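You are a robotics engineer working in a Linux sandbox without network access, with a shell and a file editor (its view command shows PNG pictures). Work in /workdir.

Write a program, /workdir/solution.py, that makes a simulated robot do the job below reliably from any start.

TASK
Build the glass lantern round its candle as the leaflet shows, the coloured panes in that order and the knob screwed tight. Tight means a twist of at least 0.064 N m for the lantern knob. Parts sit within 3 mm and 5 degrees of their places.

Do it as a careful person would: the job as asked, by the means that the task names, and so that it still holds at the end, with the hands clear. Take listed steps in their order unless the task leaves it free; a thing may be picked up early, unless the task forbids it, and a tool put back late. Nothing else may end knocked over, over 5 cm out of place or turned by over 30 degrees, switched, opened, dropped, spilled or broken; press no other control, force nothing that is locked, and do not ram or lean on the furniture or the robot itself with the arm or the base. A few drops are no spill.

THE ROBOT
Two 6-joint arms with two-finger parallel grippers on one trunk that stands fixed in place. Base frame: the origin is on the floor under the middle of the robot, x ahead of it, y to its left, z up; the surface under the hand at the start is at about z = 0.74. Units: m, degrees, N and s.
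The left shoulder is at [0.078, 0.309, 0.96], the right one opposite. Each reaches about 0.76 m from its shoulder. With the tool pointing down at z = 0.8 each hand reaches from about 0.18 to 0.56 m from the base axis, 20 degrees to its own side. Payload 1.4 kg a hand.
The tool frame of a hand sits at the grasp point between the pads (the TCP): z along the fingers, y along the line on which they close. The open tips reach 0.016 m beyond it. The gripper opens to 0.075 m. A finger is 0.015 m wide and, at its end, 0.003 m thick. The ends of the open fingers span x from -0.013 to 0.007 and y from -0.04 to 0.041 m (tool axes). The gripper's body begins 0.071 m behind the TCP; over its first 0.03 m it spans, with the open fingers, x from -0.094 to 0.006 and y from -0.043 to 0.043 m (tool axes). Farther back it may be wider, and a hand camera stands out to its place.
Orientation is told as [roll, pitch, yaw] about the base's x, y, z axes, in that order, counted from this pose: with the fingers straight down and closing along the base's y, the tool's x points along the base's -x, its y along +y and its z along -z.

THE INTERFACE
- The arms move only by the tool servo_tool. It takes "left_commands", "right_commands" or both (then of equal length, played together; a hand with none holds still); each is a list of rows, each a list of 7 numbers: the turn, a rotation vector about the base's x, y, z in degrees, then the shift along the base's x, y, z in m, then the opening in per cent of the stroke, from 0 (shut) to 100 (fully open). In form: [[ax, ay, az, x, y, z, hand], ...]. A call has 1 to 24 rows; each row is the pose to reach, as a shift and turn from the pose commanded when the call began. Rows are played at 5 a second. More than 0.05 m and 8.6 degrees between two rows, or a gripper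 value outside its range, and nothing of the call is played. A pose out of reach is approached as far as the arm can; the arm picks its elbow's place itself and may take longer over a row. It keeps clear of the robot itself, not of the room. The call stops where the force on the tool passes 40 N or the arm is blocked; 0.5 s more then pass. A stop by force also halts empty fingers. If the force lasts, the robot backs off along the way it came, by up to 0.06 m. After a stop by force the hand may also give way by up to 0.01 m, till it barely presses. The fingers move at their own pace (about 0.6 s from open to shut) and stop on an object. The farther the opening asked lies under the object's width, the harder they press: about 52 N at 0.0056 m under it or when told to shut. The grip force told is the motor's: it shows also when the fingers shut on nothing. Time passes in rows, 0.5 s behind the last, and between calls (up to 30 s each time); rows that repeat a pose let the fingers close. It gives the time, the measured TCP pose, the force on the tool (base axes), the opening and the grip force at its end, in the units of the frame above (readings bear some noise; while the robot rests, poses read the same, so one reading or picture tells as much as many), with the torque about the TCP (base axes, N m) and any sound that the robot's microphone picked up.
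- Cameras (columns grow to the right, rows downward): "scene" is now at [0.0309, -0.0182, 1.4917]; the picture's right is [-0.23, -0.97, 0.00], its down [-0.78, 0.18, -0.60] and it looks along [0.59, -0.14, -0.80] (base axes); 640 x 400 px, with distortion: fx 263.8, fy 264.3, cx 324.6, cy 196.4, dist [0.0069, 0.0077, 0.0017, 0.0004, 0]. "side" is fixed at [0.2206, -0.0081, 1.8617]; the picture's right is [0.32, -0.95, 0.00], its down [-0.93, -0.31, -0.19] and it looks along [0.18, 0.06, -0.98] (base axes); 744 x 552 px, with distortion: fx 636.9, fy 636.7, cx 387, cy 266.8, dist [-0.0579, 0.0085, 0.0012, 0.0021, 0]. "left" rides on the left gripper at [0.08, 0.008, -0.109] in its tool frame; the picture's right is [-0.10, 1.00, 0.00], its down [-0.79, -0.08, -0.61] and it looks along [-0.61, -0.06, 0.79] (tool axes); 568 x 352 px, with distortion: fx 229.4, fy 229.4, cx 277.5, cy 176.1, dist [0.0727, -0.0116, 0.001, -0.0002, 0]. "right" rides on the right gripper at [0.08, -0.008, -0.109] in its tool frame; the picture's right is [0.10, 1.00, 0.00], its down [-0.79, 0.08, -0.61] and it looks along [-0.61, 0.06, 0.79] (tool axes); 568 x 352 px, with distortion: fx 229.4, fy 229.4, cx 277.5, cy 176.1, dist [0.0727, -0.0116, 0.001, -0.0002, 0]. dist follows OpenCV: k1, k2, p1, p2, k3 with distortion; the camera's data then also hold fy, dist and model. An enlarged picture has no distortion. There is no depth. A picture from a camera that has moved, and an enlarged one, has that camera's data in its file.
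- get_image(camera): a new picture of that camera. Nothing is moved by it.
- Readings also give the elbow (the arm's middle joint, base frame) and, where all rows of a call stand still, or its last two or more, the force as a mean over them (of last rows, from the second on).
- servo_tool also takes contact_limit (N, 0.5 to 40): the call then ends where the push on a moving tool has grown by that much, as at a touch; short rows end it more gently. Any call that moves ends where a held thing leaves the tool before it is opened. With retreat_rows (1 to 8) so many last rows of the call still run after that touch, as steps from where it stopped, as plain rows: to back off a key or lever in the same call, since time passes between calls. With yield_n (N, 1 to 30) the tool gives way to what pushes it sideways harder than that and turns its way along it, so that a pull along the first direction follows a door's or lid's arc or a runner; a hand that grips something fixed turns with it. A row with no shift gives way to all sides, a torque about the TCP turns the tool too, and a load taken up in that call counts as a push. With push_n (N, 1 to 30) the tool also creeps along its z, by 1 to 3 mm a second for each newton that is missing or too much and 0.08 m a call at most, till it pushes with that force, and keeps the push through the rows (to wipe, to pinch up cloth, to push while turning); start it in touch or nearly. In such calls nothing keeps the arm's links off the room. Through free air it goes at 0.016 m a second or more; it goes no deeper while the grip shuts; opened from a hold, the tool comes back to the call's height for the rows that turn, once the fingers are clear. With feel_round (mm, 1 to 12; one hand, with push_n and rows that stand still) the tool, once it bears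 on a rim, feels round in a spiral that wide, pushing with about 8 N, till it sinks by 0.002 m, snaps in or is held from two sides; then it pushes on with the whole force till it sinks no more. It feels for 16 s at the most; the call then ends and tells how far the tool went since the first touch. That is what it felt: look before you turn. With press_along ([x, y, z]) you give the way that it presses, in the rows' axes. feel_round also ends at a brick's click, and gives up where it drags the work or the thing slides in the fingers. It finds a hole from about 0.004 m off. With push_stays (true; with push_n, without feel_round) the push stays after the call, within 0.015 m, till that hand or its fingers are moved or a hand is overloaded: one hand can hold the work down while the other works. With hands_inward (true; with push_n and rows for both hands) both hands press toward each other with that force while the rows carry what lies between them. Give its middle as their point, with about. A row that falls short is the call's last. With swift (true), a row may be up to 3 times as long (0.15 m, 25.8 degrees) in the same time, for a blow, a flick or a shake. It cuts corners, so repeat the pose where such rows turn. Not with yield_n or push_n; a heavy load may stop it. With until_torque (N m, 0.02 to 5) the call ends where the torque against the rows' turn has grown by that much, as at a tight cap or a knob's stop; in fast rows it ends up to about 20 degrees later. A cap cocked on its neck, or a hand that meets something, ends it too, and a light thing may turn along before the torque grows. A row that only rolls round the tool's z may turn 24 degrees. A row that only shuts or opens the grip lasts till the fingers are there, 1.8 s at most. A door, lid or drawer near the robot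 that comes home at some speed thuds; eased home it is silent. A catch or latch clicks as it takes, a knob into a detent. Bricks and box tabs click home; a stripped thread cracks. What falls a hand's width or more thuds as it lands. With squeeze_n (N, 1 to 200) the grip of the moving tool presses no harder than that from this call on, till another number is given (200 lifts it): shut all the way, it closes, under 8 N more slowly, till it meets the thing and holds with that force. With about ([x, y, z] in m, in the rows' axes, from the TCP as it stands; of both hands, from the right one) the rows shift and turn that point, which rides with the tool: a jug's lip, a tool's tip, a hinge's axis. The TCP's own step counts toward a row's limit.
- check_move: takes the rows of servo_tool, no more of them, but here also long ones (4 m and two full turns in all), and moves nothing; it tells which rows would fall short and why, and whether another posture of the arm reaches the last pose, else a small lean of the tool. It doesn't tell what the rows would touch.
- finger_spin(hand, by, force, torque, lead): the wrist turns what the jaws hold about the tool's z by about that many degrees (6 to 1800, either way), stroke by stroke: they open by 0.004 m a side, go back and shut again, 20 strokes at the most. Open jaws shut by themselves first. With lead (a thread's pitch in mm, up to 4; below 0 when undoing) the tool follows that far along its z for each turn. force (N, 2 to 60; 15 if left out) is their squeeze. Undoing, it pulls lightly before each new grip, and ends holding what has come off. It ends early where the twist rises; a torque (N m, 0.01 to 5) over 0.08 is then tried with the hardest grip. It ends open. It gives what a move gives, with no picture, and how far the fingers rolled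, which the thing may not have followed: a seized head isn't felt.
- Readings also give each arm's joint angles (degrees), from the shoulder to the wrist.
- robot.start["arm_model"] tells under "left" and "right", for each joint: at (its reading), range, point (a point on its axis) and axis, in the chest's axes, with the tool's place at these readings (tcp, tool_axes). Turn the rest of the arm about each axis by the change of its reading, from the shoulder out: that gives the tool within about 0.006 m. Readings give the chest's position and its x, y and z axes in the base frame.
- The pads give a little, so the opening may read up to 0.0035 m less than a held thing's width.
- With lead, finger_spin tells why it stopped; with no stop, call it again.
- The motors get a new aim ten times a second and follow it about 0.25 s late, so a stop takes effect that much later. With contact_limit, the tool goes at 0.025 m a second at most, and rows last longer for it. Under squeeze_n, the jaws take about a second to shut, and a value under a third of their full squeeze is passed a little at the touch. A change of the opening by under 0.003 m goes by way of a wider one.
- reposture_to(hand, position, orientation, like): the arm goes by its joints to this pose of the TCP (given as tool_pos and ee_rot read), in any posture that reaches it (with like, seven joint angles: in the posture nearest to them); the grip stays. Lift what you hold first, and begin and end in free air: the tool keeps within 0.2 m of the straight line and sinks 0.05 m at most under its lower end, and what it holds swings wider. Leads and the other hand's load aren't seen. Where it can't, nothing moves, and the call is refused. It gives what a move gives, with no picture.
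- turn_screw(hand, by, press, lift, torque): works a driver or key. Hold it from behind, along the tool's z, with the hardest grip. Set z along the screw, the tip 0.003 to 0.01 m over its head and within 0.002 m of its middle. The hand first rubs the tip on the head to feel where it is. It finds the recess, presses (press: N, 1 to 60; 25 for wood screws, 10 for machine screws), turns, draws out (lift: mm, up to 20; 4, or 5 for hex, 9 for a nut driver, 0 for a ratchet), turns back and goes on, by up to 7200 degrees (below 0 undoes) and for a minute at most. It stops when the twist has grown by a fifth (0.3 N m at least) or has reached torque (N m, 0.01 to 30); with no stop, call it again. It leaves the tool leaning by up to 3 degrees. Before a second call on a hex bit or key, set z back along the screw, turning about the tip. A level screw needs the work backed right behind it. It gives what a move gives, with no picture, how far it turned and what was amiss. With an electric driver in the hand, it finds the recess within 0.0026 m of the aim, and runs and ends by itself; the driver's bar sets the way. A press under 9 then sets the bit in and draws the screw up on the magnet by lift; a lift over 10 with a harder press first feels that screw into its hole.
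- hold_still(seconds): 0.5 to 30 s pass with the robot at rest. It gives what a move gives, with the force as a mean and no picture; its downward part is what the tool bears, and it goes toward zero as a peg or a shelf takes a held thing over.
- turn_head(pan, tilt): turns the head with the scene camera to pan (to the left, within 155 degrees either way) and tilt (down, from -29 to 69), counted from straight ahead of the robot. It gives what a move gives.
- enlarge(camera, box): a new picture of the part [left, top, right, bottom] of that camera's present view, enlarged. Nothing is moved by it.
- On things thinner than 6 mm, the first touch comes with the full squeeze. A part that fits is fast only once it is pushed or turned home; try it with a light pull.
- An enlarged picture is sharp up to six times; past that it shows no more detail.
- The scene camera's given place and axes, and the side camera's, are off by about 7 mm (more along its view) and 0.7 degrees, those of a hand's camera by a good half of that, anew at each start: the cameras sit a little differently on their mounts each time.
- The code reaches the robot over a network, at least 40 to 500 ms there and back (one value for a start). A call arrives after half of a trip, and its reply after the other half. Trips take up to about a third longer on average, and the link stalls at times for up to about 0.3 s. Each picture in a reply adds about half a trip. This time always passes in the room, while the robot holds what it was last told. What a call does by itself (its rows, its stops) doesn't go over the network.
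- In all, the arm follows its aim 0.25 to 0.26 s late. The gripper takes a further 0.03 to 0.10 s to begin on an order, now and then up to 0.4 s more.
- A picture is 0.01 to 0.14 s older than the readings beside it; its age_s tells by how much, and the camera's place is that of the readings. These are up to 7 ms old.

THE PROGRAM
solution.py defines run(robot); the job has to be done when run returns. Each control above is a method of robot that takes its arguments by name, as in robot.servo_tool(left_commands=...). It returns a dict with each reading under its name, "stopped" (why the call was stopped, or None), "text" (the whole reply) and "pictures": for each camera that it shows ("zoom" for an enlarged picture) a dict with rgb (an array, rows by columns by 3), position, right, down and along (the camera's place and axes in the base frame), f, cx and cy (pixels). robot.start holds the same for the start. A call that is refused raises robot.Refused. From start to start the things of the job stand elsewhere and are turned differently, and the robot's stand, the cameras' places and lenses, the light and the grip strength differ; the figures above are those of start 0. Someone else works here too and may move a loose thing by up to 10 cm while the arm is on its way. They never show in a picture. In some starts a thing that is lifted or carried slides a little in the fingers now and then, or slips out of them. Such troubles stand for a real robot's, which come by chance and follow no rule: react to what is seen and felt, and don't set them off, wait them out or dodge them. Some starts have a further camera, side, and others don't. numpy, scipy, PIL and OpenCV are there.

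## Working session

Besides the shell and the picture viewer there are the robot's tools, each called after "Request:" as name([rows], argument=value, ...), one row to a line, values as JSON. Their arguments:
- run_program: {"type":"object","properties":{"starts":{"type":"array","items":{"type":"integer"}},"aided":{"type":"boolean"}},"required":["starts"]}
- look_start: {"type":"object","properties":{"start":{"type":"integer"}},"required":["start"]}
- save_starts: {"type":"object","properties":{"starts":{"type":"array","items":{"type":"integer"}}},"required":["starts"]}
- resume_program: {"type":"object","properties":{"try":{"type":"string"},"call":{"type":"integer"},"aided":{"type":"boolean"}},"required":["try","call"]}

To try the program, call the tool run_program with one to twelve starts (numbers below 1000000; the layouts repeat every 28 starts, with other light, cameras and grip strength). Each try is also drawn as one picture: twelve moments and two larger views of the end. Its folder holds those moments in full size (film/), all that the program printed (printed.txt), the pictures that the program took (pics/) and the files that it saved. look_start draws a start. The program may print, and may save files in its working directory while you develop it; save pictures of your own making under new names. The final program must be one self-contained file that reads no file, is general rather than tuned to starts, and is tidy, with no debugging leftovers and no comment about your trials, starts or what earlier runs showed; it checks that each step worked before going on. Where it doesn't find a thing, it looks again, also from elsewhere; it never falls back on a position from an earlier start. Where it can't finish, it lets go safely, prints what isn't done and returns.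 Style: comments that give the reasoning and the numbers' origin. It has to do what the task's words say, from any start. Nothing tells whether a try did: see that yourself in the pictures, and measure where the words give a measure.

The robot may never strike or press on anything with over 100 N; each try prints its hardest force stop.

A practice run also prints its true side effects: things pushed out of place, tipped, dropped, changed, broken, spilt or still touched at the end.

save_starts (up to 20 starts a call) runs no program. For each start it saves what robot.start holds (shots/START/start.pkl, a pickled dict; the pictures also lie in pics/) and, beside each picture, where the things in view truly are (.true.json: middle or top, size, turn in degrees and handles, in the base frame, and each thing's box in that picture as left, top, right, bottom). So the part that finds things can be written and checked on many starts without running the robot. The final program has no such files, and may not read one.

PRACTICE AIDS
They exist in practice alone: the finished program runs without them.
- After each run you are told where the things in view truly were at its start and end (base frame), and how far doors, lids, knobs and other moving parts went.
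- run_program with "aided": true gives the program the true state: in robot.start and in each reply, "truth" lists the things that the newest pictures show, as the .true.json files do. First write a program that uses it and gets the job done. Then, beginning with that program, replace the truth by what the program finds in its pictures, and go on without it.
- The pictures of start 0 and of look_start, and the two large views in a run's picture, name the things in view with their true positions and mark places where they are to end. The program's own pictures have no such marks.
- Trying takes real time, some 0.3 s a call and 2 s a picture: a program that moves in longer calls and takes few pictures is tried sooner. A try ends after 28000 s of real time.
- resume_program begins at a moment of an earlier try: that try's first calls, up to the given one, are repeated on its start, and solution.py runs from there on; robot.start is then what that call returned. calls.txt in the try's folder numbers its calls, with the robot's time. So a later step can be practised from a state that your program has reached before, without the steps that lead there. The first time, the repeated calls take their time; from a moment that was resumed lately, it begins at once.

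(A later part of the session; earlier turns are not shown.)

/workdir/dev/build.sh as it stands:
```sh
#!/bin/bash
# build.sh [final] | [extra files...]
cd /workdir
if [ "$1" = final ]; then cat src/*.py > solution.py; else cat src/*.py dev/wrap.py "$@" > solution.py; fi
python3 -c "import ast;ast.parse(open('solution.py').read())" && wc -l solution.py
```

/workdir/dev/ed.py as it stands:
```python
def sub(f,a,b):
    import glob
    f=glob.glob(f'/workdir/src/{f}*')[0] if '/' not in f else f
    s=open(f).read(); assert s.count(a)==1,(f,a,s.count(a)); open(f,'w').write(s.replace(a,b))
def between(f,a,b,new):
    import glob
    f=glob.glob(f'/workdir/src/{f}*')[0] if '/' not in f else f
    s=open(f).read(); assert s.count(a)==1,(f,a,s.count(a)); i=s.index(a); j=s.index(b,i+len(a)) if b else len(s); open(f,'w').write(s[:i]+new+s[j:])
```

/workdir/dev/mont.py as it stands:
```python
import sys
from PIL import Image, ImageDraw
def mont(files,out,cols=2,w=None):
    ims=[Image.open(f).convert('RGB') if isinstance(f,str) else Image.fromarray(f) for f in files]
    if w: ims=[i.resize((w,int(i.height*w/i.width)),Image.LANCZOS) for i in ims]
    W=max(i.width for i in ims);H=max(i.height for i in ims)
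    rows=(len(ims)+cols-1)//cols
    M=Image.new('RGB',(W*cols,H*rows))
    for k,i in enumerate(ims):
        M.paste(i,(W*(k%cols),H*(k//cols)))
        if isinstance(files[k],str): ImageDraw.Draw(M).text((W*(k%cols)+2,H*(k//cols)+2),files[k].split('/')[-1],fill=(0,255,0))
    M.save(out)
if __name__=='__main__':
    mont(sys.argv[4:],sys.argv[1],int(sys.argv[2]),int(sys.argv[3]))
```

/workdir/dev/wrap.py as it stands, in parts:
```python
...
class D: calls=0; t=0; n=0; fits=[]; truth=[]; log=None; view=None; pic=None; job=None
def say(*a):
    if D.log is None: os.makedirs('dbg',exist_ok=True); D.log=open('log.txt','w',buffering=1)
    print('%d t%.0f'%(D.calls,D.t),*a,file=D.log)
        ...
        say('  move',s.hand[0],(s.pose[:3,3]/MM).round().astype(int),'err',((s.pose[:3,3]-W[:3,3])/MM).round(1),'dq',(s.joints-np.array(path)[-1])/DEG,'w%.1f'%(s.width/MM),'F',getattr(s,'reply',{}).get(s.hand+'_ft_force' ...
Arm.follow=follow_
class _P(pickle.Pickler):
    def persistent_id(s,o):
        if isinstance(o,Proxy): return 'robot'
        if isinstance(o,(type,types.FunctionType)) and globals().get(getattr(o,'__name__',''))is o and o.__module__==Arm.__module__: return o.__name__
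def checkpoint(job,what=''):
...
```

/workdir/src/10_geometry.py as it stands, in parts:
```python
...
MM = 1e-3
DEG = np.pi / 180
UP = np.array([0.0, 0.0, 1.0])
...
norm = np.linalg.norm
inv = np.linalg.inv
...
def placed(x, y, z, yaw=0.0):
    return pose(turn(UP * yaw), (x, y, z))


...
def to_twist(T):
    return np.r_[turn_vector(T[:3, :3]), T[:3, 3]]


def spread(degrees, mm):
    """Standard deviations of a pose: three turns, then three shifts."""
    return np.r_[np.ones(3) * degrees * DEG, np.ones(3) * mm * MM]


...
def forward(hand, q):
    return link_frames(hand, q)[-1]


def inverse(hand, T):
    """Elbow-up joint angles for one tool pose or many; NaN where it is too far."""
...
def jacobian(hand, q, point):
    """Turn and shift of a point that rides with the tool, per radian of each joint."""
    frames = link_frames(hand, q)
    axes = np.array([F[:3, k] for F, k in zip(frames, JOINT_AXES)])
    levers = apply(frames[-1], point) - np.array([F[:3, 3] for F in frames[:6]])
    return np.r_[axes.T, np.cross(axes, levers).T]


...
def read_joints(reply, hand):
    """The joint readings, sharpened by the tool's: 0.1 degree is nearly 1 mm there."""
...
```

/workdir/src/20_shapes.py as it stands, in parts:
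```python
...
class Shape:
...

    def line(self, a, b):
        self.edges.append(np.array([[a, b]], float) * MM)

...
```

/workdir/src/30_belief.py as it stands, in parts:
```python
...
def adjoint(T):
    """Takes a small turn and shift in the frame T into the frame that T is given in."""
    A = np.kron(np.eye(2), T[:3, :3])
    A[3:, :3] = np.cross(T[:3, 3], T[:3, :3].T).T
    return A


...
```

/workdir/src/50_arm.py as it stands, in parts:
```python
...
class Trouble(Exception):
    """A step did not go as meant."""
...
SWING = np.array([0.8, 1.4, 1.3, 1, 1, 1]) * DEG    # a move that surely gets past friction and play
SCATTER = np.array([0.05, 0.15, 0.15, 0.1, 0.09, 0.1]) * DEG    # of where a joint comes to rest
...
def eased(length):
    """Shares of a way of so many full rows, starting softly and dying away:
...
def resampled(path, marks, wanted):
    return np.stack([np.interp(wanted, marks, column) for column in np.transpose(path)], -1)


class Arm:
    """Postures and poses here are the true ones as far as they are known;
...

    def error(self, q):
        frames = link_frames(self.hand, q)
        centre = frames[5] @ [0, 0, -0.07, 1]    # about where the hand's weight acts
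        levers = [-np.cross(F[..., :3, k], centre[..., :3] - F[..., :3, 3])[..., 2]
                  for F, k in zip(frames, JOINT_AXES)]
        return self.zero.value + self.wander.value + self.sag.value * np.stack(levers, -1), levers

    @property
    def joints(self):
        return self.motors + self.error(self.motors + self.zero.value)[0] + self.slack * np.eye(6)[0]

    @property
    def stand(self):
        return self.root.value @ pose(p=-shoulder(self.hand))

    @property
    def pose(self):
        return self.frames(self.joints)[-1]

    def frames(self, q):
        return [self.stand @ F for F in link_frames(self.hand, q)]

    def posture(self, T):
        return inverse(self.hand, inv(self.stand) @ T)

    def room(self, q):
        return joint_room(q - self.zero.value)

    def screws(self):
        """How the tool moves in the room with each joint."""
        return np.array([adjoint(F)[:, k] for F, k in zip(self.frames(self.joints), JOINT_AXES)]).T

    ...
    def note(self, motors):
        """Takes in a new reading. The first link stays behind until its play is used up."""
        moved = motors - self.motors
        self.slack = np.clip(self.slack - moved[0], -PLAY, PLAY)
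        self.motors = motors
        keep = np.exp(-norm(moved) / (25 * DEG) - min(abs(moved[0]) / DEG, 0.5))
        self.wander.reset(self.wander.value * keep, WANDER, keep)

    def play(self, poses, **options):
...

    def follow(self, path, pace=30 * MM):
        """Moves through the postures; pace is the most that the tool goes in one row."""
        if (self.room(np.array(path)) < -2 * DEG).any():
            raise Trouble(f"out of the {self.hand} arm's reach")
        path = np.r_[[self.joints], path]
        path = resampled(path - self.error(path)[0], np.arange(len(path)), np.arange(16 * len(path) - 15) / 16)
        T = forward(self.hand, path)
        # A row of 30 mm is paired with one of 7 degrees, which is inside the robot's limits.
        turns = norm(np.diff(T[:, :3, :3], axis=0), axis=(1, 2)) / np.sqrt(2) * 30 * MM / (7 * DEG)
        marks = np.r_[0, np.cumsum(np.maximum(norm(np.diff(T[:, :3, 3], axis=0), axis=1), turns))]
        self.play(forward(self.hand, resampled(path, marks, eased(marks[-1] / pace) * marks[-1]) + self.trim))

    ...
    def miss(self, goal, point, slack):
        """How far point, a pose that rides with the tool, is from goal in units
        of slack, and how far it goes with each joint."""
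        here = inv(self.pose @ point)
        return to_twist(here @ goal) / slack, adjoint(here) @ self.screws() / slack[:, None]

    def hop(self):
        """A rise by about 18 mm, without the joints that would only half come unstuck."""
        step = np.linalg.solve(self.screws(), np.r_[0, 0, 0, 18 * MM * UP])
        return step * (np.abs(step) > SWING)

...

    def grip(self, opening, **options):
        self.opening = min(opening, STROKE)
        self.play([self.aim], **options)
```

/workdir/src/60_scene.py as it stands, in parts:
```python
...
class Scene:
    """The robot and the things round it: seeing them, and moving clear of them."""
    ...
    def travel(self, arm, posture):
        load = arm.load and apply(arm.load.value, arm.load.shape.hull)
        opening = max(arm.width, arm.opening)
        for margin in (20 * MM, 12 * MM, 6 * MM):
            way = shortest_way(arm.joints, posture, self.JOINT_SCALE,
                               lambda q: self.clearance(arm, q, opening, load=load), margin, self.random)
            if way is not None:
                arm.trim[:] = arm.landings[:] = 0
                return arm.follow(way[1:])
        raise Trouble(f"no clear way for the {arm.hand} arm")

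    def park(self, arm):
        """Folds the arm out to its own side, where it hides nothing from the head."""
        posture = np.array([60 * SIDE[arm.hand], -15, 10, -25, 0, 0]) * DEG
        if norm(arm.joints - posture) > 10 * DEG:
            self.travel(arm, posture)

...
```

```bash
cd /workdir; cut -c1-200 runs/016*/log.txt;  cut -c1-250 runs/017*/log.txt | head -70
```

```text
0 t0 start
244 t421   move l [425 161 929] err [ 0.3 -1.6  2.1] dq [-0.33 -0.31 -0.01 -0.17  0.34  0.17] w38.4 F [0.7, -1.8, -0.2]
245 t424   move l [428 159 873] err [2.8 1.9 5.9] dq [ 0.3  -0.62 -0.39  0.3   0.19 -0.27] w38.4 F [-0.6, 0.1, 0.8]
246 t426   move l [426 157 869] err [ 1.  -0.3  1.7] dq [-0.05  0.01 -0.41  0.31  0.14 -0.17] w38.4 F [0.7, -1.6, -0.9]
248 t429   move l [425 153 868] err [-1.2  6.6  0.1] dq [ 0.58 -0.7   1.06 -0.21  0.46 -0.3 ] w19.2 F [-0.2, 1.4, 0.4]
249 t429   look left base:1.00/129[-0.0 0.0 -0.0 | -0.2 -1.2 0.1]
250 t429   look scene base:0.99/105[0.0 -0.0 0.1 | 0.1 1.1 -0.0]
250 t429 BASE [ 0.01 -0.06 -0.  ] 0.04658387433873775 [0.02, 0.01, 0.01]
251 t432   move l [425 151 869] err [-1.1 13.8  0.4] dq [ 0.97 -0.6   0.83  0.74  1.72 -0.35] w19.2 F [-1.2, 2.2, 0.5]
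252 t432   look left base:0.98/131[-0.0 0.0 -0.0 | -0.5 -1.1 0.0]
253 t432   look scene base:0.99/102[0.0 -0.0 0.1 | 0.4 1.0 -0.0]
253 t432 BASE [-0.03 -0.09 -0.01] 0.0726026844620717 [0.18, 0.01, -0.03]
254 t435   move l [425 147 869] err [-1.  20.3  0.9] dq [ 1.14 -0.73  0.96  1.31  3.25 -0.47] w19.2 F [-0.4, 2.9, 0.6]
255 t435   look left base:0.99/120[-0.1 -0.0 -0.1 | -0.5 -1.8 0.2]
256 t435   look scene base:1.00/97[0.0 -0.0 0.1 | 0.6 1.6 -0.0]
256 t435 BASE [-0.03 -0.13 -0.01] 0.1062026525849254 [0.2, -0.04, -0.08]
257 t439   move l [420 138 869] err [ 0.2 22.9  0.8] dq [ 1.15 -0.13  0.    2.81  3.51 -3.49] w19.2 F [1.2, 4.6, 2.4]
258 t439   look left base:0.86/132[-0.0 0.0 4.3 | -3.2 -3.5 -0.1]
259 t439   look scene base:1.00/110[0.0 -0.0 -0.1 | 0.4 1.3 -0.0]
259 t439 BASE [-1.47 -3.08 -0.01] 4.280857186460641 [0.04, -0.06, -0.49]
260 t444   move l [412 122 869] err [-2.9 20.1  1. ] dq [ 0.82 -0.34  0.22  3.    2.78 -3.3 ] w19.2 F [-0.5, 4.3, 0.7]
261 t444   look left base:0.78/131[0.0 0.0 9.1 | -6.3 -4.8 -0.2]
262 t444   look scene base:0.97/104[0.0 -0.0 -0.1 | 0.4 1.2 -0.0]
262 t444 BASE [-4.84 -8.24 -0.02] 13.310285703892408 [0.09, -0.04, -0.43]
263 t449   move l [407 106 869] err [-5.5 17.5  1. ] dq [ 0.72 -0.63  0.64  2.8   1.62 -3.21] w19.2 F [-1.8, 4.3, 2.0]
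264 t449   look left base:0.80/132[-0.0 0.0 9.0 | -6.4 -4.5 -0.1]
265 t449   look scene base:0.99/100[0.0 -0.0 -0.1 | 0.1 0.7 -0.0]
265 t449 BASE [ -8.4  -14.24  -0.03] 22.312355426169415 [0.0, -0.07, -0.46]
266 t455   move l [404  82 869] err [-9.6 13.9  1.1] dq [ 0.4  -0.77  0.81  2.95  0.19 -3.71] w19.4 F [-1.8, 2.7, 1.1]
267 t455   look left base:0.27/137[0.0 0.0 12.2 | -5.7 -5.0 0.0]
268 t455   look scene base:0.80/97[0.0 -0.0 12.9 | -8.0 -4.5 -0.0]
268 t455 BASE [-12.36 -22.56  -0.04] 35.219407099090745 [-0.06, -0.09, -0.62]
270 t459   move l [406  76 918] err [ -1.8   0.6 -10.2] dq [-0.1   0.72  1.15 -0.89  0.05  0.02] w38.4 F [-0.1, 0.5, -1.2]
270 t459 END cpu 2
0 t0 start
220 t468   move r [ 199 -537 1067] err [ 3.3 -1.8  0.8] dq [ 0.61  0.22 -0.15 -0.61 -0.4  -0.29] w38.4 F [0.5, 0.0, 0.2]
220 t468 CHECKPOINT place blue pane
220 t468   plan 0.55 left tilt 60 pad [-12.   0. 115.] q [ -16.   13.   51. -122.   19.   10.] [-24.  47. -16. -65. -54. -50.]
220 t468 > take left blue pane
221 t474   move l [459 228 917] err [1.3 2.4 3.8] dq [ 0.42 -0.5  -0.17  0.17 -0.15 -0.24] w20.5 F [-0.4, -0.3, 0.8]
222 t474   look left blue_pane:1.00/71[-0.1 0.1 0.2 | -0.4 -2.8 1.3]
223 t478   move l [475 226 867] err [ 0.3 -2.3  3.4] dq [-0.33 -0.53 -0.06  0.21  0.2   0.5 ] w20.5 F [0.6, 0.3, 0.5]
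224 t478   look left blue_pane:1.00/88[-0.2 -0.0 -0.1 | 0.8 -0.4 0.3]
225 t481   move l [476 227 868] err [ 1.2 -0.8  4.2] dq [ 0.   -0.58 -0.21  0.33 -0.26 -0.45] w20.5 F [-0.4, 0.1, 1.2]
226 t484   move l [474 228 863] err [-0.6  0.1 -0.7] dq [ 0.    0.05  0.25 -0.36  0.01  0.17] w20.5 F [-0.2, 0.0, 0.1]
227 t484   look left blue_pane:1.00/90[-0.0 -0.0 0.0 | -0.1 -0.1 -0.1]
229 t490   move l [469 229 884] err [ -4.5   0.5 -13.6] dq [ 0.    1.48  0.79 -0.52 -0.21  0.5 ] w2.6 F [0.2, -0.3, -1.2]
230 t490   look left blue_pane:0.99/81[-0.2 -0.4 0.3 | -0.0 -1.0 0.6]
230 t490 CHECKPOINT enter left blue pane
231 t497   move l [ 513  -22 1019] err [ 1.8  4.7 -0.6] dq [ 0.25 -0.29  0.09  0.48  1.25  0.25] w2.6 F [-0.3, -0.1, -2.0]
233 t505   move r [438 -29 972] err [ 2.5 -2.   4.5] dq [-0.47 -0.37 -0.34  0.26  0.29  0.19] w38.4 F [0.7, -0.1, 1.0]
234 t505   look left base:None post_1:None post_2:None blue_pane:0.98/81[-0.1 -0.1 0.1 | -0.1 -0.2 0.0]
235 t505   look scene base:1.00/80[0.0 0.0 0.0 | -0.0 -0.2 -0.0] post_1:None post_2:0.91/119[0.0 0.3 -0.1 | 0.1 -0.1 -0.2] blue_pane:1.00/25[-0.1 0.5 -0.0 | 1.0 -0.4 -0.0]
236 t505   look right base:None post_1:0.95/59[-0.0 -0.3 0.1 | 0.3 -0.2 -0.2] post_2:0.99/135[-0.1 0.1 0.1 | -0.2 -0.2 -0.8] blue_pane:0.99/106[-0.1 -0.0 -0.1 | -0.2 1.0 1.2]
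236 t505   off [-0.1 -0.5 1.8 | 6.6 -1.2 139.9] sd [0.3  0.14 0.34 0.17 0.53 0.22]
237 t512   move l [ 511  -25 1010] err [-1.9  1.5  0.8] dq [ 0.   -0.13 -0.28  1.09  0.19 -0.47] w2.6 F [-0.2, 0.2, 0.1]
238 t516   move l [ 514  -28 1007] err [ 2.1 -1.1 -2.7] dq [-0.02  0.46 -0.09 -0.62 -0.    0.27] w2.6 F [1.3, -0.6, 1.2]
239 t521   move l [ 512  -27 1005] err [-0.9 -0.  -3.8] dq [ 0.    0.24  0.33 -0.05 -0.16  0.34] w2.6 F [-2.1, 0.8, -0.6]
240 t525   move l [ 512  -27 1006] err [-0.8  0.1 -3.7] dq [ 0.    0.43 -0.11  0.35 -0.1   0.27] w2.6 F [-1.2, 0.0, -1.3]
241 t530   move l [ 514  -27 1000] err [ 1.1  0.7 -9.4] dq [ 0.    0.7   0.44 -0.22  0.48  0.16] w2.6 F [1.0, -0.8, -0.7]
242 t535   move l [ 515  -28 1005] err [ 2.4 -0.8 -4.1] dq [ 0.    0.34  0.41 -1.04  0.13  0.31] w2.6 F [1.7, -0.3, 0.4]
243 t540   move l [ 513  -27 1002] err [ 0.1  0.  -7.4] dq [ 0.    0.54  0.49 -0.26  0.01  0.08] w2.6 F [2.7, -0.5, 0.6]
244 t544   move l [ 513  -27 1006] err [ 0.1  0.2 -3.8] dq [ 0.    0.12  0.54 -0.39  0.13  0.34] w2.6 F [0.5, 0.3, -0.4]
245 t549   move l [ 514  -28 1005] err [ 0.6 -0.6 -3.9] dq [ 0.    0.67 -0.36  0.12 -0.14  0.19] w2.6 F [-1.3, -0.4, -0.2]
246 t555   move l [ 512  -27 1007] err [-0.2  0.4 -1.9] dq [0.   0.13 0.05 0.09 0.19 0.42] w2.6 F [1.0, 0.0, -0.2]
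247 t555   look left base:None post_1:None post_2:None blue_pane:1.00/81[-0.0 -0.0 0.0 | -0.0 -0.0 0.1]
248 t555   look scene base:1.00/83[0.0 0.0 -0.0 | 0.0 -0.0 -0.0] post_1:None post_2:0.91/122[0.0 -0.0 -0.1 | 0.0 -0.0 0.0] blue_pane:1.00/23[0.2 -0.0 -0.0 | 0.2 0.6 -0.7]
249 t555   look right base:None post_1:0.93/68[0.0 -0.2 -0.1 | 0.9 -0.5 0.3] post_2:0.94/141[-0.0 -0.0 -0.0 | 0.1 0.0 -0.1] blue_pane:1.00/117[0.0 -0.0 -0.0 | -0.1 0.3 0.2]
249 t555   off [1.1 0.2 0.4 | -0.0 1.5 127.4] sd [0.26 0.11 0.28 0.13 0.45 0.18]
250 t561   move l [ 513  -27 1004] err [-0.   0.9 -5.7] dq [ 0.    0.13  0.76 -0.33  0.37  0.22] w2.6 F [-0.2, -0.4, -1.2]
251 t566   move l [ 513  -27 1008] err [ 0.   0.5 -0.9] dq [ 0.    0.04 -0.    0.06  0.25  0.39] w2.6 F [0.2, -0.1, -0.6]
252 t570   move l [ 512  -27 1012] err [-0.6  0.1  2.7] dq [ 0.    0.16 -0.93  0.91 -0.05 -0.04] w2.6 F [-0.3, 0.9, -1.6]
253 t573   move l [ 513  -28 1004] err [ 0.6 -0.1 -5.3] dq [ 0.    1.21 -1.27  1.12  0.02  0.  ] w2.6 F [1.0, -1.0, 0.0]
254 t578   move l [ 513  -27 1002] err [-0.4  0.4 -7.7] dq [ 0.    0.09  1.36 -0.82  0.09  0.23] w2.6 F [-0.7, -0.5, -1.2]
255 t583   move l [ 512  -27 1009] err [-0.2  0.4  0. ] dq [ 0.   -0.5   0.9  -0.72  0.18  0.26] w2.6 F [-1.2, 0.1, -2.1]
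256 t583   look left base:None post_1:None post_2:None blue_pane:1.00/81[-0.0 -0.0 0.0 | -0.0 -0.0 0.0]
257 t583   look scene base:1.00/82[0.0 -0.0 0.0 | 0.0 -0.0 -0.0] post_1:None post_2:0.92/122[-0.0 -0.0 -0.0 | 0.0 -0.0 -0.0] blue_pane:1.00/21[-0.1 0.0 -0.0 | -0.1 -0.2 0.2]
258 t583   look right base:None post_1:0.95/73[-0.0 -0.2 -0.0 | 0.6 -0.3 0.1] post_2:0.97/146[0.0 -0.0 -0.0 | 0.1 0.0 -0.0] blue_pane:1.00/117[-0.0 -0.0 -0.0 | -0.1 -0.1 -0.0]
258 t583   off [0.1 0.5 0.3 | -0.7 -1.0 130.3] sd [0.24 0.1  0.25 0.13 0.41 0.17]
259 t590   move l [ 513  -27 1011] err [1.  0.1 1.3] dq [ 0.    0.15 -0.58  0.29  0.21 -0.04] w2.6 F [0.6, -0.5, 0.3]
260 t594   move l [ 511  -27 1013] err [-1.  0.  4.] dq [ 0.    0.11 -1.08  1.03 -0.14  0.19] w2.6 F [-0.3, -0.3, 0.2]
261 t598   move l [ 514  -27 1005] err [ 1.8 -0.  -4. ] dq [ 0.    0.17  0.53 -0.82  0.32  0.25] w2.6 F [0.4, -0.6, -0.4]
262 t602   move l [ 512  -27 1006] err [ 0.2  0.5 -3.3] dq [ 0.    0.2   0.21 -0.08  0.25  0.32] w2.6 F [2.1, 0.2, -0.2]
263 t607   move l [ 512  -27 1008] err [-0.4  0.6 -1. ] dq [ 0.   -0.08  0.23  0.01  0.18  0.18] w2.6 F [-0.1, 0.6, -0.7]
264 t611   move l [ 513  -28 1007] err [ 0.3 -0.7 -2. ] dq [ 0.    0.42 -0.25  0.02 -0.25  0.04] w2.6 F [1.3, 0.5, 0.0]
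265 t615   move l [ 513  -28 1008] err [ 0.4 -0.1 -1. ] dq [ 0.    0.32 -0.41  0.25  0.06  0.2 ] w2.6 F [1.0, -0.5, -1.3]
266 t615   look left base:None post_1:None post_2:None blue_pane:0.99/81[-0.0 -0.0 0.0 | -0.0 -0.0 0.0]
267 t615   look scene base:1.00/81[0.0 -0.0 0.0 | 0.0 -0.0 -0.0] post_1:None post_2:0.91/122[-0.0 -0.0 -0.0 | 0.0 -0.0 -0.0] blue_pane:1.00/21[0.1 -0.0 -0.0 | 0.0 0.4 -0.4]
268 t615   look right base:None post_1:0.96/74[-0.0 -0.1 -0.0 | 0.4 -0.3 -0.0] post_2:0.97/147[-0.0 -0.0 -0.0 | 0.0 0.0 -0.1] blue_pane:0.99/118[-0.0 -0.0 -0.0 | -0.0 -0.1 -0.2]
268 t615   off [1.0 0.2 0.1 | -0.7 0.3 128.6] sd [0.22 0.09 0.23 0.12 0.4  0.16]
269 t620   move l [ 517  -31 1004] err [ 3.  -2.9  6.6] dq [ 0.01 -0.32 -0.02 -1.59 -0.65  0.09] w2.6 F [1.7, 0.7, 2.5]
269 t620   at [-0.2 1.3 -0.3 | -5.9 -5.8 124.5]
270 t620   look left base:None post_1:None post_2:None blue_pane:0.99/81[-0.0 -0.0 -0.0 | -0.0 0.0 0.0]
271 t620   look scene base:1.00/80[0.0 -0.0 0.0 | 0.0 -0.0 -0.0] post_1:None post_2:0.91/122[-0.0 -0.0 0.0 | 0.0 -0.0 -0.0] blue_pane:1.00/17[-0.1 0.0 -0.0 | -0.2 -0.2 0.2]
272 t620   look right base:None post_1:0.35/75[-0.0 0.0 0.0 | -0.1 -0.0 -0.0] post_2:0.97/150[0.0 -0.0 -0.0 | 0.1 0.0 -0.0] blue_pane:0.98/117[-0.0 0.0 -0.0 | -0.1 0.0 0.2]
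272 t620   off [-0.2 1.5 -0.3 | -7.0 -6.3 124.8] sd [0.22 0.09 0.22 0.13 0.39 0.16]
273 t625   move l [ 517  -32 1021] err [-0.1  0.3  2.2] dq [ 0.01 -0.73  0.95 -0.79  0.11  0.02] w2.6 F [-2.4, 1.2, -1.7]
274 t625   look left base:None post_1:None post_2:None blue_pane:1.00/81[0.0 -0.1 0.0 | -0.0 -0.0 0.0]
275 t625   look scene base:1.00/78[0.0 -0.0 0.0 | 0.0 0.0 -0.0] post_1:None post_2:0.91/115[-0.0 -0.0 -0.1 | -0.0 -0.1 -0.0] blue_pane:1.00/17[-0.0 0.0 -0.0 | 0.3 0.0 -0.1]
276 t625   look right base:None post_1:0.99/71[-0.0 -0.1 -0.1 | 0.4 -0.1 0.0] post_2:0.98/142[0.0 -0.0 0.0 | 0.1 0.0 -0.0] blue_pane:1.00/106[-0.1 -0.0 -0.1 | -0.1 -0.2 0.4]
276 t625   off [-0.9 1.8 -0.3 | -7.6 -7.7 142.0] sd [0.24 0.13 0.36 0.19 0.55 0.16]
277 t630   move l [ 513  -29 1005] err [ 1.4 -2.2 -3.9] dq [ 0.    1.25 -1.15  0.27 -0.67  0.12] w2.6 F [2.5, 0.1, -0.4]
278 t634   move l [ 513  -28 1009] err [-0.4  0.1 -0.7] dq [ 0.   -0.13  0.38 -0.2  -0.02  0.06] w2.6 F [0.2, -0.5, -0.7]
279 t639   move l [ 514  -28 1003] err [ 0.4  0.4 -6.3] dq [ 0.    0.1   1.08 -0.8   0.21  0.1 ] w2.6 F [4.0, -0.3, 0.5]
```

```bash
cd /workdir && grep -B2 -A4 " at \[" runs/017*/log.txt | grep -v look | cut -c1-110;  python3 dev/mont.py view/a.png 3 600 runs/017_start17/dbg/0{266,267,268,272}.jpg $(ls runs/017*/dbg/0*.jpg | tail -8 | sed -n '2p;5p')
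```

```text
268 t615   off [1.0 0.2 0.1 | -0.7 0.3 128.6] sd [0.22 0.09 0.23 0.12 0.4  0.16]
269 t620   move l [ 517  -31 1004] err [ 3.  -2.9  6.6] dq [ 0.01 -0.32 -0.02 -1.59 -0.65  0.09] w2.6 F [1.7, 
269 t620   at [-0.2 1.3 -0.3 | -5.9 -5.8 124.5]
272 t620   off [-0.2 1.5 -0.3 | -7.0 -6.3 124.8] sd [0.22 0.09 0.22 0.13 0.39 0.16]
--
286 t657   off [0.4 0.4 0.1 | -0.7 -0.1 129.4] sd [0.2  0.1  0.29 0.13 0.46 0.15]
287 t662   move l [ 516  -30 1004] err [ 2.9 -1.8  7.4] dq [ 0.01 -0.14 -0.83 -0.53 -0.22 -0.  ] w2.6 F [0.9, 
287 t662   at [-0.5 1.0 -0.0 | -3.6 -5.3 125.3]
290 t662   off [-0.5 1.2 -0.1 | -4.9 -5.8 125.2] sd [0.2  0.09 0.28 0.14 0.44 0.15]
--
303 t693   off [0.9 0.3 0.3 | -0.3 0.3 129.0] sd [0.19 0.1  0.29 0.13 0.46 0.15]
304 t697   move l [ 517  -29 1005] err [ 2.3 -1.2  7.6] dq [ 0.   -0.29 -0.72 -0.36 -0.08 -0.14] w2.6 F [2.6, 
304 t697   at [-0.1 0.7 0.2 | -2.6 -4.8 125.6]
307 t697   off [-0.0 0.9 0.1 | -3.8 -5.3 125.3] sd [0.18 0.09 0.29 0.13 0.45 0.15]
--
336 t776   off [-0.3 0.3 0.3 | -0.6 -0.8 128.8] sd [0.15 0.08 0.22 0.11 0.4  0.14]
337 t780   move l [ 515  -29 1004] err [ 3.1 -1.5  7.4] dq [ 0.01 -0.22 -0.74 -0.55 -0.05 -0.04] w2.6 F [1.9, 
337 t780   at [-1.3 0.7 0.2 | -2.7 -5.7 125.4]
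340 t780   off [-1.2 0.9 0.2 | -3.8 -6.2 125.4] sd [0.15 0.08 0.21 0.12 0.39 0.14]
--
364 t838   off [0.3 0.2 0.2 | -0.8 -0.2 128.1] sd [0.14 0.08 0.21 0.11 0.38 0.13]
365 t843   move l [ 516  -30 1004] err [ 2.2 -1.9  7.2] dq [ 0.   -0.17 -0.72 -0.49 -0.36  0.04] w2.6 F [2.3, 
365 t843   at [-0.4 0.9 -0.0 | -4.0 -4.2 125.1]
368 t843   off [-0.5 1.1 -0.1 | -5.1 -4.9 125.3] sd [0.14 0.08 0.21 0.12 0.37 0.13]
--
400 t934   off [0.3 0.2 0.3 | -0.6 -0.6 131.1] sd [0.13 0.08 0.21 0.11 0.37 0.13]
401 t939   move l [ 516  -29 1004] err [ 2.6 -1.2  7.5] dq [ 0.   -0.02 -1.24  0.07 -0.02 -0.12] w2.6 F [1.1, 
401 t939   at [-0.3 0.4 0.2 | -2.2 -4.7 125.5]
404 t939   off [-0.3 0.6 0.2 | -3.2 -5.5 125.4] sd [0.13 0.07 0.21 0.12 0.36 0.13]
```

View /workdir/view/a.png

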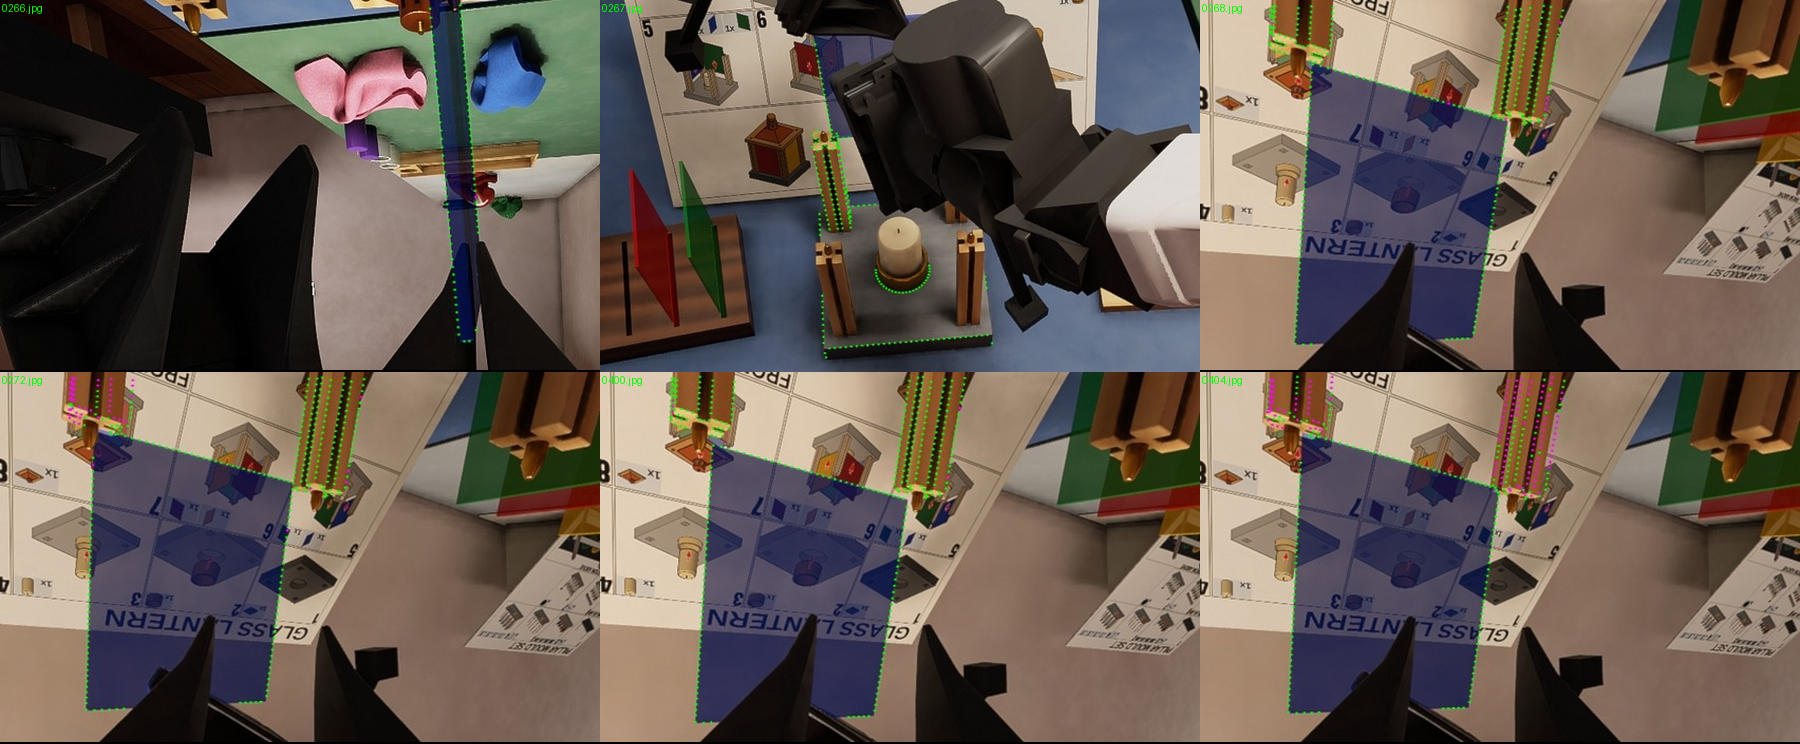

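```bash
cd /workdir
python3 - <<'E'
import sys; sys.path.insert(0,'dev')
from ed import *
between('50','    def follow(','    def line(','''    def drive(self, path, pace, last=()):
        """Moves the motors' command along the path; pace is the most that the tool goes in one row."""
        path = np.r_[[self.command], path]
        path = resampled(path, np.arange(len(path)), np.arange(16 * len(path) - 15) / 16)
        T = forward(self.hand, path)
        # A row of 30 mm is paired with one of 7 degrees, which is inside the robot's limits.
        turns = norm(np.diff(T[:, :3, :3], axis=0), axis=(1, 2)) / np.sqrt(2) * 30 * MM / (7 * DEG)
        marks = np.r_[0, np.cumsum(np.maximum(norm(np.diff(T[:, :3, 3], axis=0), axis=1), turns))]
        self.play(forward(self.hand, [*resampled(path, marks, eased(marks[-1] / pace) * marks[-1]), *last]))

    def order(self, postures):
        """The command that brings the arm to a posture."""
        if np.any(self.room(postures) < -2 * DEG):
            raise Trouble(f"out of the {self.hand} arm's reach")
        return postures - self.error(postures)[0] + self.trim

    def follow(self, path, pace=30 * MM):
        self.drive(self.order(np.array(path)), pace)

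''')
sub('50','''    @property
    def stand(self):''','''    @property
    def command(self):
        return inverse(self.hand, self.aim)

    @property
    def stand(self):''')
between('50','    def hop(','    def grip(','''    def nudge(self, step):
        """Moves single joints a little; friction holds the others exactly where they are.
        Sticking joints make no small steps, so they swing back and land anew."""
        moving, end = step != 0, self.joints + step
        order, swing = np.where(moving, self.order(end), self.command), SWING * moving
        # The last row takes the strain off, or the next jolt would make them slip on.
        self.drive([order - swing, order], 4 * MM, [order - 0.13 * swing])
        self.landings += moving
        self.trim += moving * (end - self.joints).clip(-2 * DEG, 2 * DEG) / self.landings.clip(1, 4)

    def home_in(self, goal, point, slack, tries=12):
        """Brings point within slack of goal, each time by the joints that gain more than their scatter loses."""
        for count in range(tries):
            miss, J = self.miss(goal, point, slack)
            if norm(miss) < 1 + count / tries:
                break
            choices = []
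            for moving in list(product((0, 1), repeat=6))[1:]:
                step = np.linalg.lstsq(J * moving, miss, rcond=None)[0] * moving
                choices.append((norm(miss - J @ step) ** 2 + 0.7 * norm(J * moving * SCATTER) ** 2, moving, step))
            self.nudge(min(choices)[2])

    def dip(self, depth):
        """Lowers the tool by the shoulder alone, so that it keeps to a known arc however that sticks and slips."""
        lever = -jacobian(self.hand, self.joints, (0, 0, 0))[5, 1]
        self.drive([self.command + depth / lever * np.eye(6)[1]], 3 * MM)

''')
sub('50','''        return to_twist(here @ goal) / slack, adjoint(here) @ self.screws() / slack[:, None]
''','''        J, shear = adjoint(here) @ self.screws(), np.eye(6)
        shear[3:5, 5] = -J[3:5, 1] / J[5, 1]    # sideways counts from the arc of a dip
        return shear @ to_twist(here @ goal) / slack, shear @ J / slack[:, None]
''')
sub('60','''                arm.trim[:] = arm.landings[:] = 0
                return arm.follow(way[1:])
''','''                arm.landings[:] = 0
                arm.follow(way[1:])
                arm.trim += (posture - arm.joints).clip(-2 * DEG, 2 * DEG) / 2
                return
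''')
sub('dev/wrap.py','Arm.follow=follow_','''Arm.follow=follow_
_nudge=Arm.nudge
def nudge_(s,step):
    q=s.joints; _nudge(s,step); say('  nudge',''.join(str(j+1) if step[j] else '.' for j in range(6)),(s.joints-q-step)/DEG)
Arm.nudge=nudge_''')
E
cat > exp/f4.py <<'E'
def main(robot):
    S=Scene(robot); S.park(S.arms['right']); a=S.arms['left']
    q=np.array([-24,45,-16,-65,-54,-50])*DEG; T=a.frames(q)[-1]
    a.follow([q-np.array([0,15,0,0,0,0])*DEG,q])
    for j in range(6):
        e=np.eye(6)[j]*DEG*(2.5 if j<2 else 5)
        a.follow([q-3*e]); a.play(forward('left',a.order(np.array([q-2*e,q-e,q])))); m=a.motors
        r=robot.hold_still(seconds=.5); a.note(read_joints(r,'left')); say('R creep',j+1,(a.motors-m)/DEG)
    G=pose(p=T[:3,3]-UP*.115)@placed(0,0,0,90*DEG); point=inv(T)@G; slack=spread((1.2,.8,.4),(.6,.35,5))
    for i in range(10):
        Gi=G@pose(p=S.random.normal(size=3)*1.5*MM); n=D.calls
        a.home_in(Gi,point,slack); m=a.miss(Gi,point,spread(1,1))[0]; q0=a.joints
        a.dip(12*MM); say('R',D.calls-n-1,m,'->',a.miss(Gi,point,spread(1,1))[0][2:],(a.joints-q0)/DEG)
        a.dip(-12*MM)
E
dev/build.sh exp/f4.py
```

```text
1518 solution.py
```

Request:
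run_program(starts=[17], aided=true)

```text
start 17: the program ran to its end; ended at 269 s after 97 calls; force stops 0; side effects: none; picture: runs/018_start17/film.png
truly, at the start (base frame, m): lantern base middle [0.463, -0.021, 0.753], turned -92.0 degrees; grooved post middle [0.309, 0.279, 0.824], turned -86.0 degrees; grooved post middle [0.313, 0.225, 0.824], turned -86.0 degrees; grooved post middle [0.317, 0.171, 0.824], turned -86.0 degrees; grooved post middle [0.321, 0.117, 0.824], turned -86.0 degrees; red glass pane middle [0.479, 0.191, 0.809], turned 5.0 degrees; yellow glass pane middle [0.473, 0.271, 0.809], turned 5.0 degrees; green glass pane middle [0.483, 0.149, 0.809], turned 5.0 degrees; blue glass pane middle [0.476, 0.229, 0.809], turned 5.0 degrees; brass candle cup middle [0.321, -0.064, 0.756], turned 105.0 degrees; cream pillar candle middle [0.479, -0.165, 0.778], turned -4.0 degrees; lantern roof middle [0.472, -0.275, 0.776], turned 86.0 degrees; lantern knob middle [0.276, -0.279, 0.754], turned 141.0 degrees; post holder middle [0.315, 0.198, 0.752], turned -86.0 degrees; pane holder middle [0.478, 0.21, 0.754], turned -85.0 degrees; leaflet middle [0.667, -0.016, 0.873], turned -91.0 degrees
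truly, at the end (base frame, m): lantern base middle [0.463, -0.021, 0.753], turned -92.0 degrees; grooved post middle [0.309, 0.279, 0.824], turned -86.0 degrees; grooved post middle [0.313, 0.225, 0.824], turned -86.0 degrees; grooved post middle [0.317, 0.171, 0.824], turned -86.0 degrees; grooved post middle [0.321, 0.117, 0.824], turned -86.0 degrees; red glass pane middle [0.479, 0.191, 0.809], turned 5.0 degrees; yellow glass pane middle [0.473, 0.271, 0.809], turned 5.0 degrees; green glass pane middle [0.483, 0.149, 0.809], turned 5.0 degrees; blue glass pane middle [0.476, 0.229, 0.809], turned 5.0 degrees; brass candle cup middle [0.321, -0.064, 0.756], turned 105.0 degrees; cream pillar candle middle [0.479, -0.165, 0.778], turned -4.0 degrees; lantern roof middle [0.472, -0.275, 0.776], turned 86.0 degrees; lantern knob middle [0.276, -0.279, 0.754], turned 141.0 degrees; leaflet middle [0.667, -0.016, 0.873], turned -91.0 degrees; pane holder middle [0.478, 0.21, 0.754], turned -85.0 degrees; pink face cloth middle [0.33, -0.539, 0.757], its own corners [[0.324, -0.448, 0.743], [0.291, -0.563, 0.743], [0.4, -0.567, 0.753], [0.422, -0.451, 0.743]], 42% lying open
```

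```bash
cd /workdir; grep " R " runs/018*/log.txt | cut -d' ' -f2,4-; grep nudge runs/018*/log.txt | sed -n '8,32p'| cut -d' ' -f6-
```

```text
t18 creep 1 [-0.    0.02  0.   -0.01  0.   -0.01]
t23 creep 2 [ 0.05  0.06 -0.02 -0.01 -0.04  0.02]
t29 creep 3 [ 0.11  0.08 -0.02  0.01  0.02 -0.01]
t34 creep 4 [ 0.   -0.01  0.   -0.    0.01  0.03]
t39 creep 5 [ 0.01  0.    0.01  0.   -0.   -0.01]
t45 creep 6 [-0.01  0.03  0.   -0.01 -0.05  0.02]
t59 4 [ 0.28  0.15 -0.18  0.27  0.06 -1.25] -> [-0.22 -0.42 -1.09  1.3 ] [ 0.    0.25 -0.08  0.38  0.05  0.02]
t74 4 [ 0.4   0.31 -0.03 -0.09  0.29  0.11] -> [-0.06  0.45  1.68  2.52] [ 0.    0.18  0.28 -0.6   0.03  0.04]
t116 12 [-0.04  0.55 -0.15 -0.04 -0.44 -0.43] -> [-0.1  -1.04 -1.38  4.87] [ 0.    0.61 -0.27  0.66  0.09 -0.2 ]
t143 7 [ 0.1  -0.09 -0.21 -0.53 -0.34 -0.54] -> [-0.14 -0.08  0.51  5.04] [ 0.    0.69 -0.09 -0.09 -0.04 -0.1 ]
t166 6 [ 0.17 -0.16 -0.08 -0.01  0.3   0.41] -> [-0.09 -0.22 -0.07  6.3 ] [ 0.    0.69 -0.15  0.25  0.01  0.  ]
t178 2 [ 0.33  0.3  -0.03  0.31 -0.1   1.5 ] -> [ 0.04  0.35 -0.37  3.48] [ 0.    0.46 -0.52  0.56 -0.06 -0.07]
t203 6 [-0.37  0.11 -0.2  -0.37 -0.4  -0.56] -> [-0.21 -0.77 -0.05  9.24] [ 0.04  1.33 -0.57  0.58  0.01 -0.07]
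t222 5 [ 0.11  0.22 -0.1  -0.16  0.04  1.06] -> [-0.11 -1.   -1.08 11.59] [ 0.    1.17 -0.22  0.6   0.07 -0.06]
t238 3 [-0.23 -0.03 -0.07  0.33  0.05  1.43] -> [-0.1  -0.38 -1.84  6.32] [ 0.    0.65 -0.39  0.78 -0.01  0.08]
t266 7 [ 0.22  0.02 -0.28  0.11  0.46 -0.95] -> [-0.29 -0.51 -0.57  4.5 ] [ 0.    0.56 -0.06  0.34  0.04 -0.  ]
.....6 [ 0.    0.01 -0.03 -0.04 -0.01 -0.01]
...4.6 [ 0.    0.    0.59 -0.69 -0.    0.1 ]
.2...6 [ 0.   -0.08 -0.54  1.29  0.08 -0.08]
.2.4.. [ 0.   -0.16  0.17  0.35 -0.05  0.05]
...4.. [ 0.   -0.01 -0.01  0.45 -0.03 -0.09]
.2.4.. [ 0.   -0.2   0.35  0.04  0.01  0.08]
...4.. [ 0.    0.01 -0.   -0.28  0.    0.04]
...4.. [ 0.   -0.02  0.03 -0.23 -0.01  0.  ]
12..56 [-0.31 -0.24  0.04  0.23 -0.04 -0.05]
....56 [ 0.   -0.03  0.05 -0.15 -0.17  0.23]
....5. [ 0.    0.02 -0.24  0.58 -0.08 -0.23]
.2.4.. [ 0.   -0.13  0.35 -0.21  0.06  0.31]
.....6 [ 0.   -0.02  0.03 -0.18  0.03  0.46]
.2.456 [ 0.    0.06 -0.06  0.26  0.13 -0.26]
1..... [ 0.05  0.03  0.19 -0.19 -0.    0.3 ]
12...6 [0.08 0.05 0.08 0.21 0.01 0.12]
...45. [ 0.   -0.   -0.5   0.59 -0.22 -0.1 ]
.2..5. [ 0.   -0.27  0.51 -0.71  0.14  0.16]
.....6 [ 0.   -0.02  0.03  0.23 -0.01  0.09]
...4.. [ 0.    0.03 -0.21  0.31  0.02 -0.02]
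1..4.. [ 0.23  0.04  0.33  0.26 -0.02 -0.01]
12.4.. [ 0.22 -0.06  0.2  -0.15 -0.    0.17]
1....6 [ 0.04  0.03 -0.18 -0.18  0.12  0.18]
.....6 [ 0.   -0.   -0.16  0.55 -0.07 -0.15]
...4.. [ 0.    0.    0.35 -0.52 -0.06  0.03]
```

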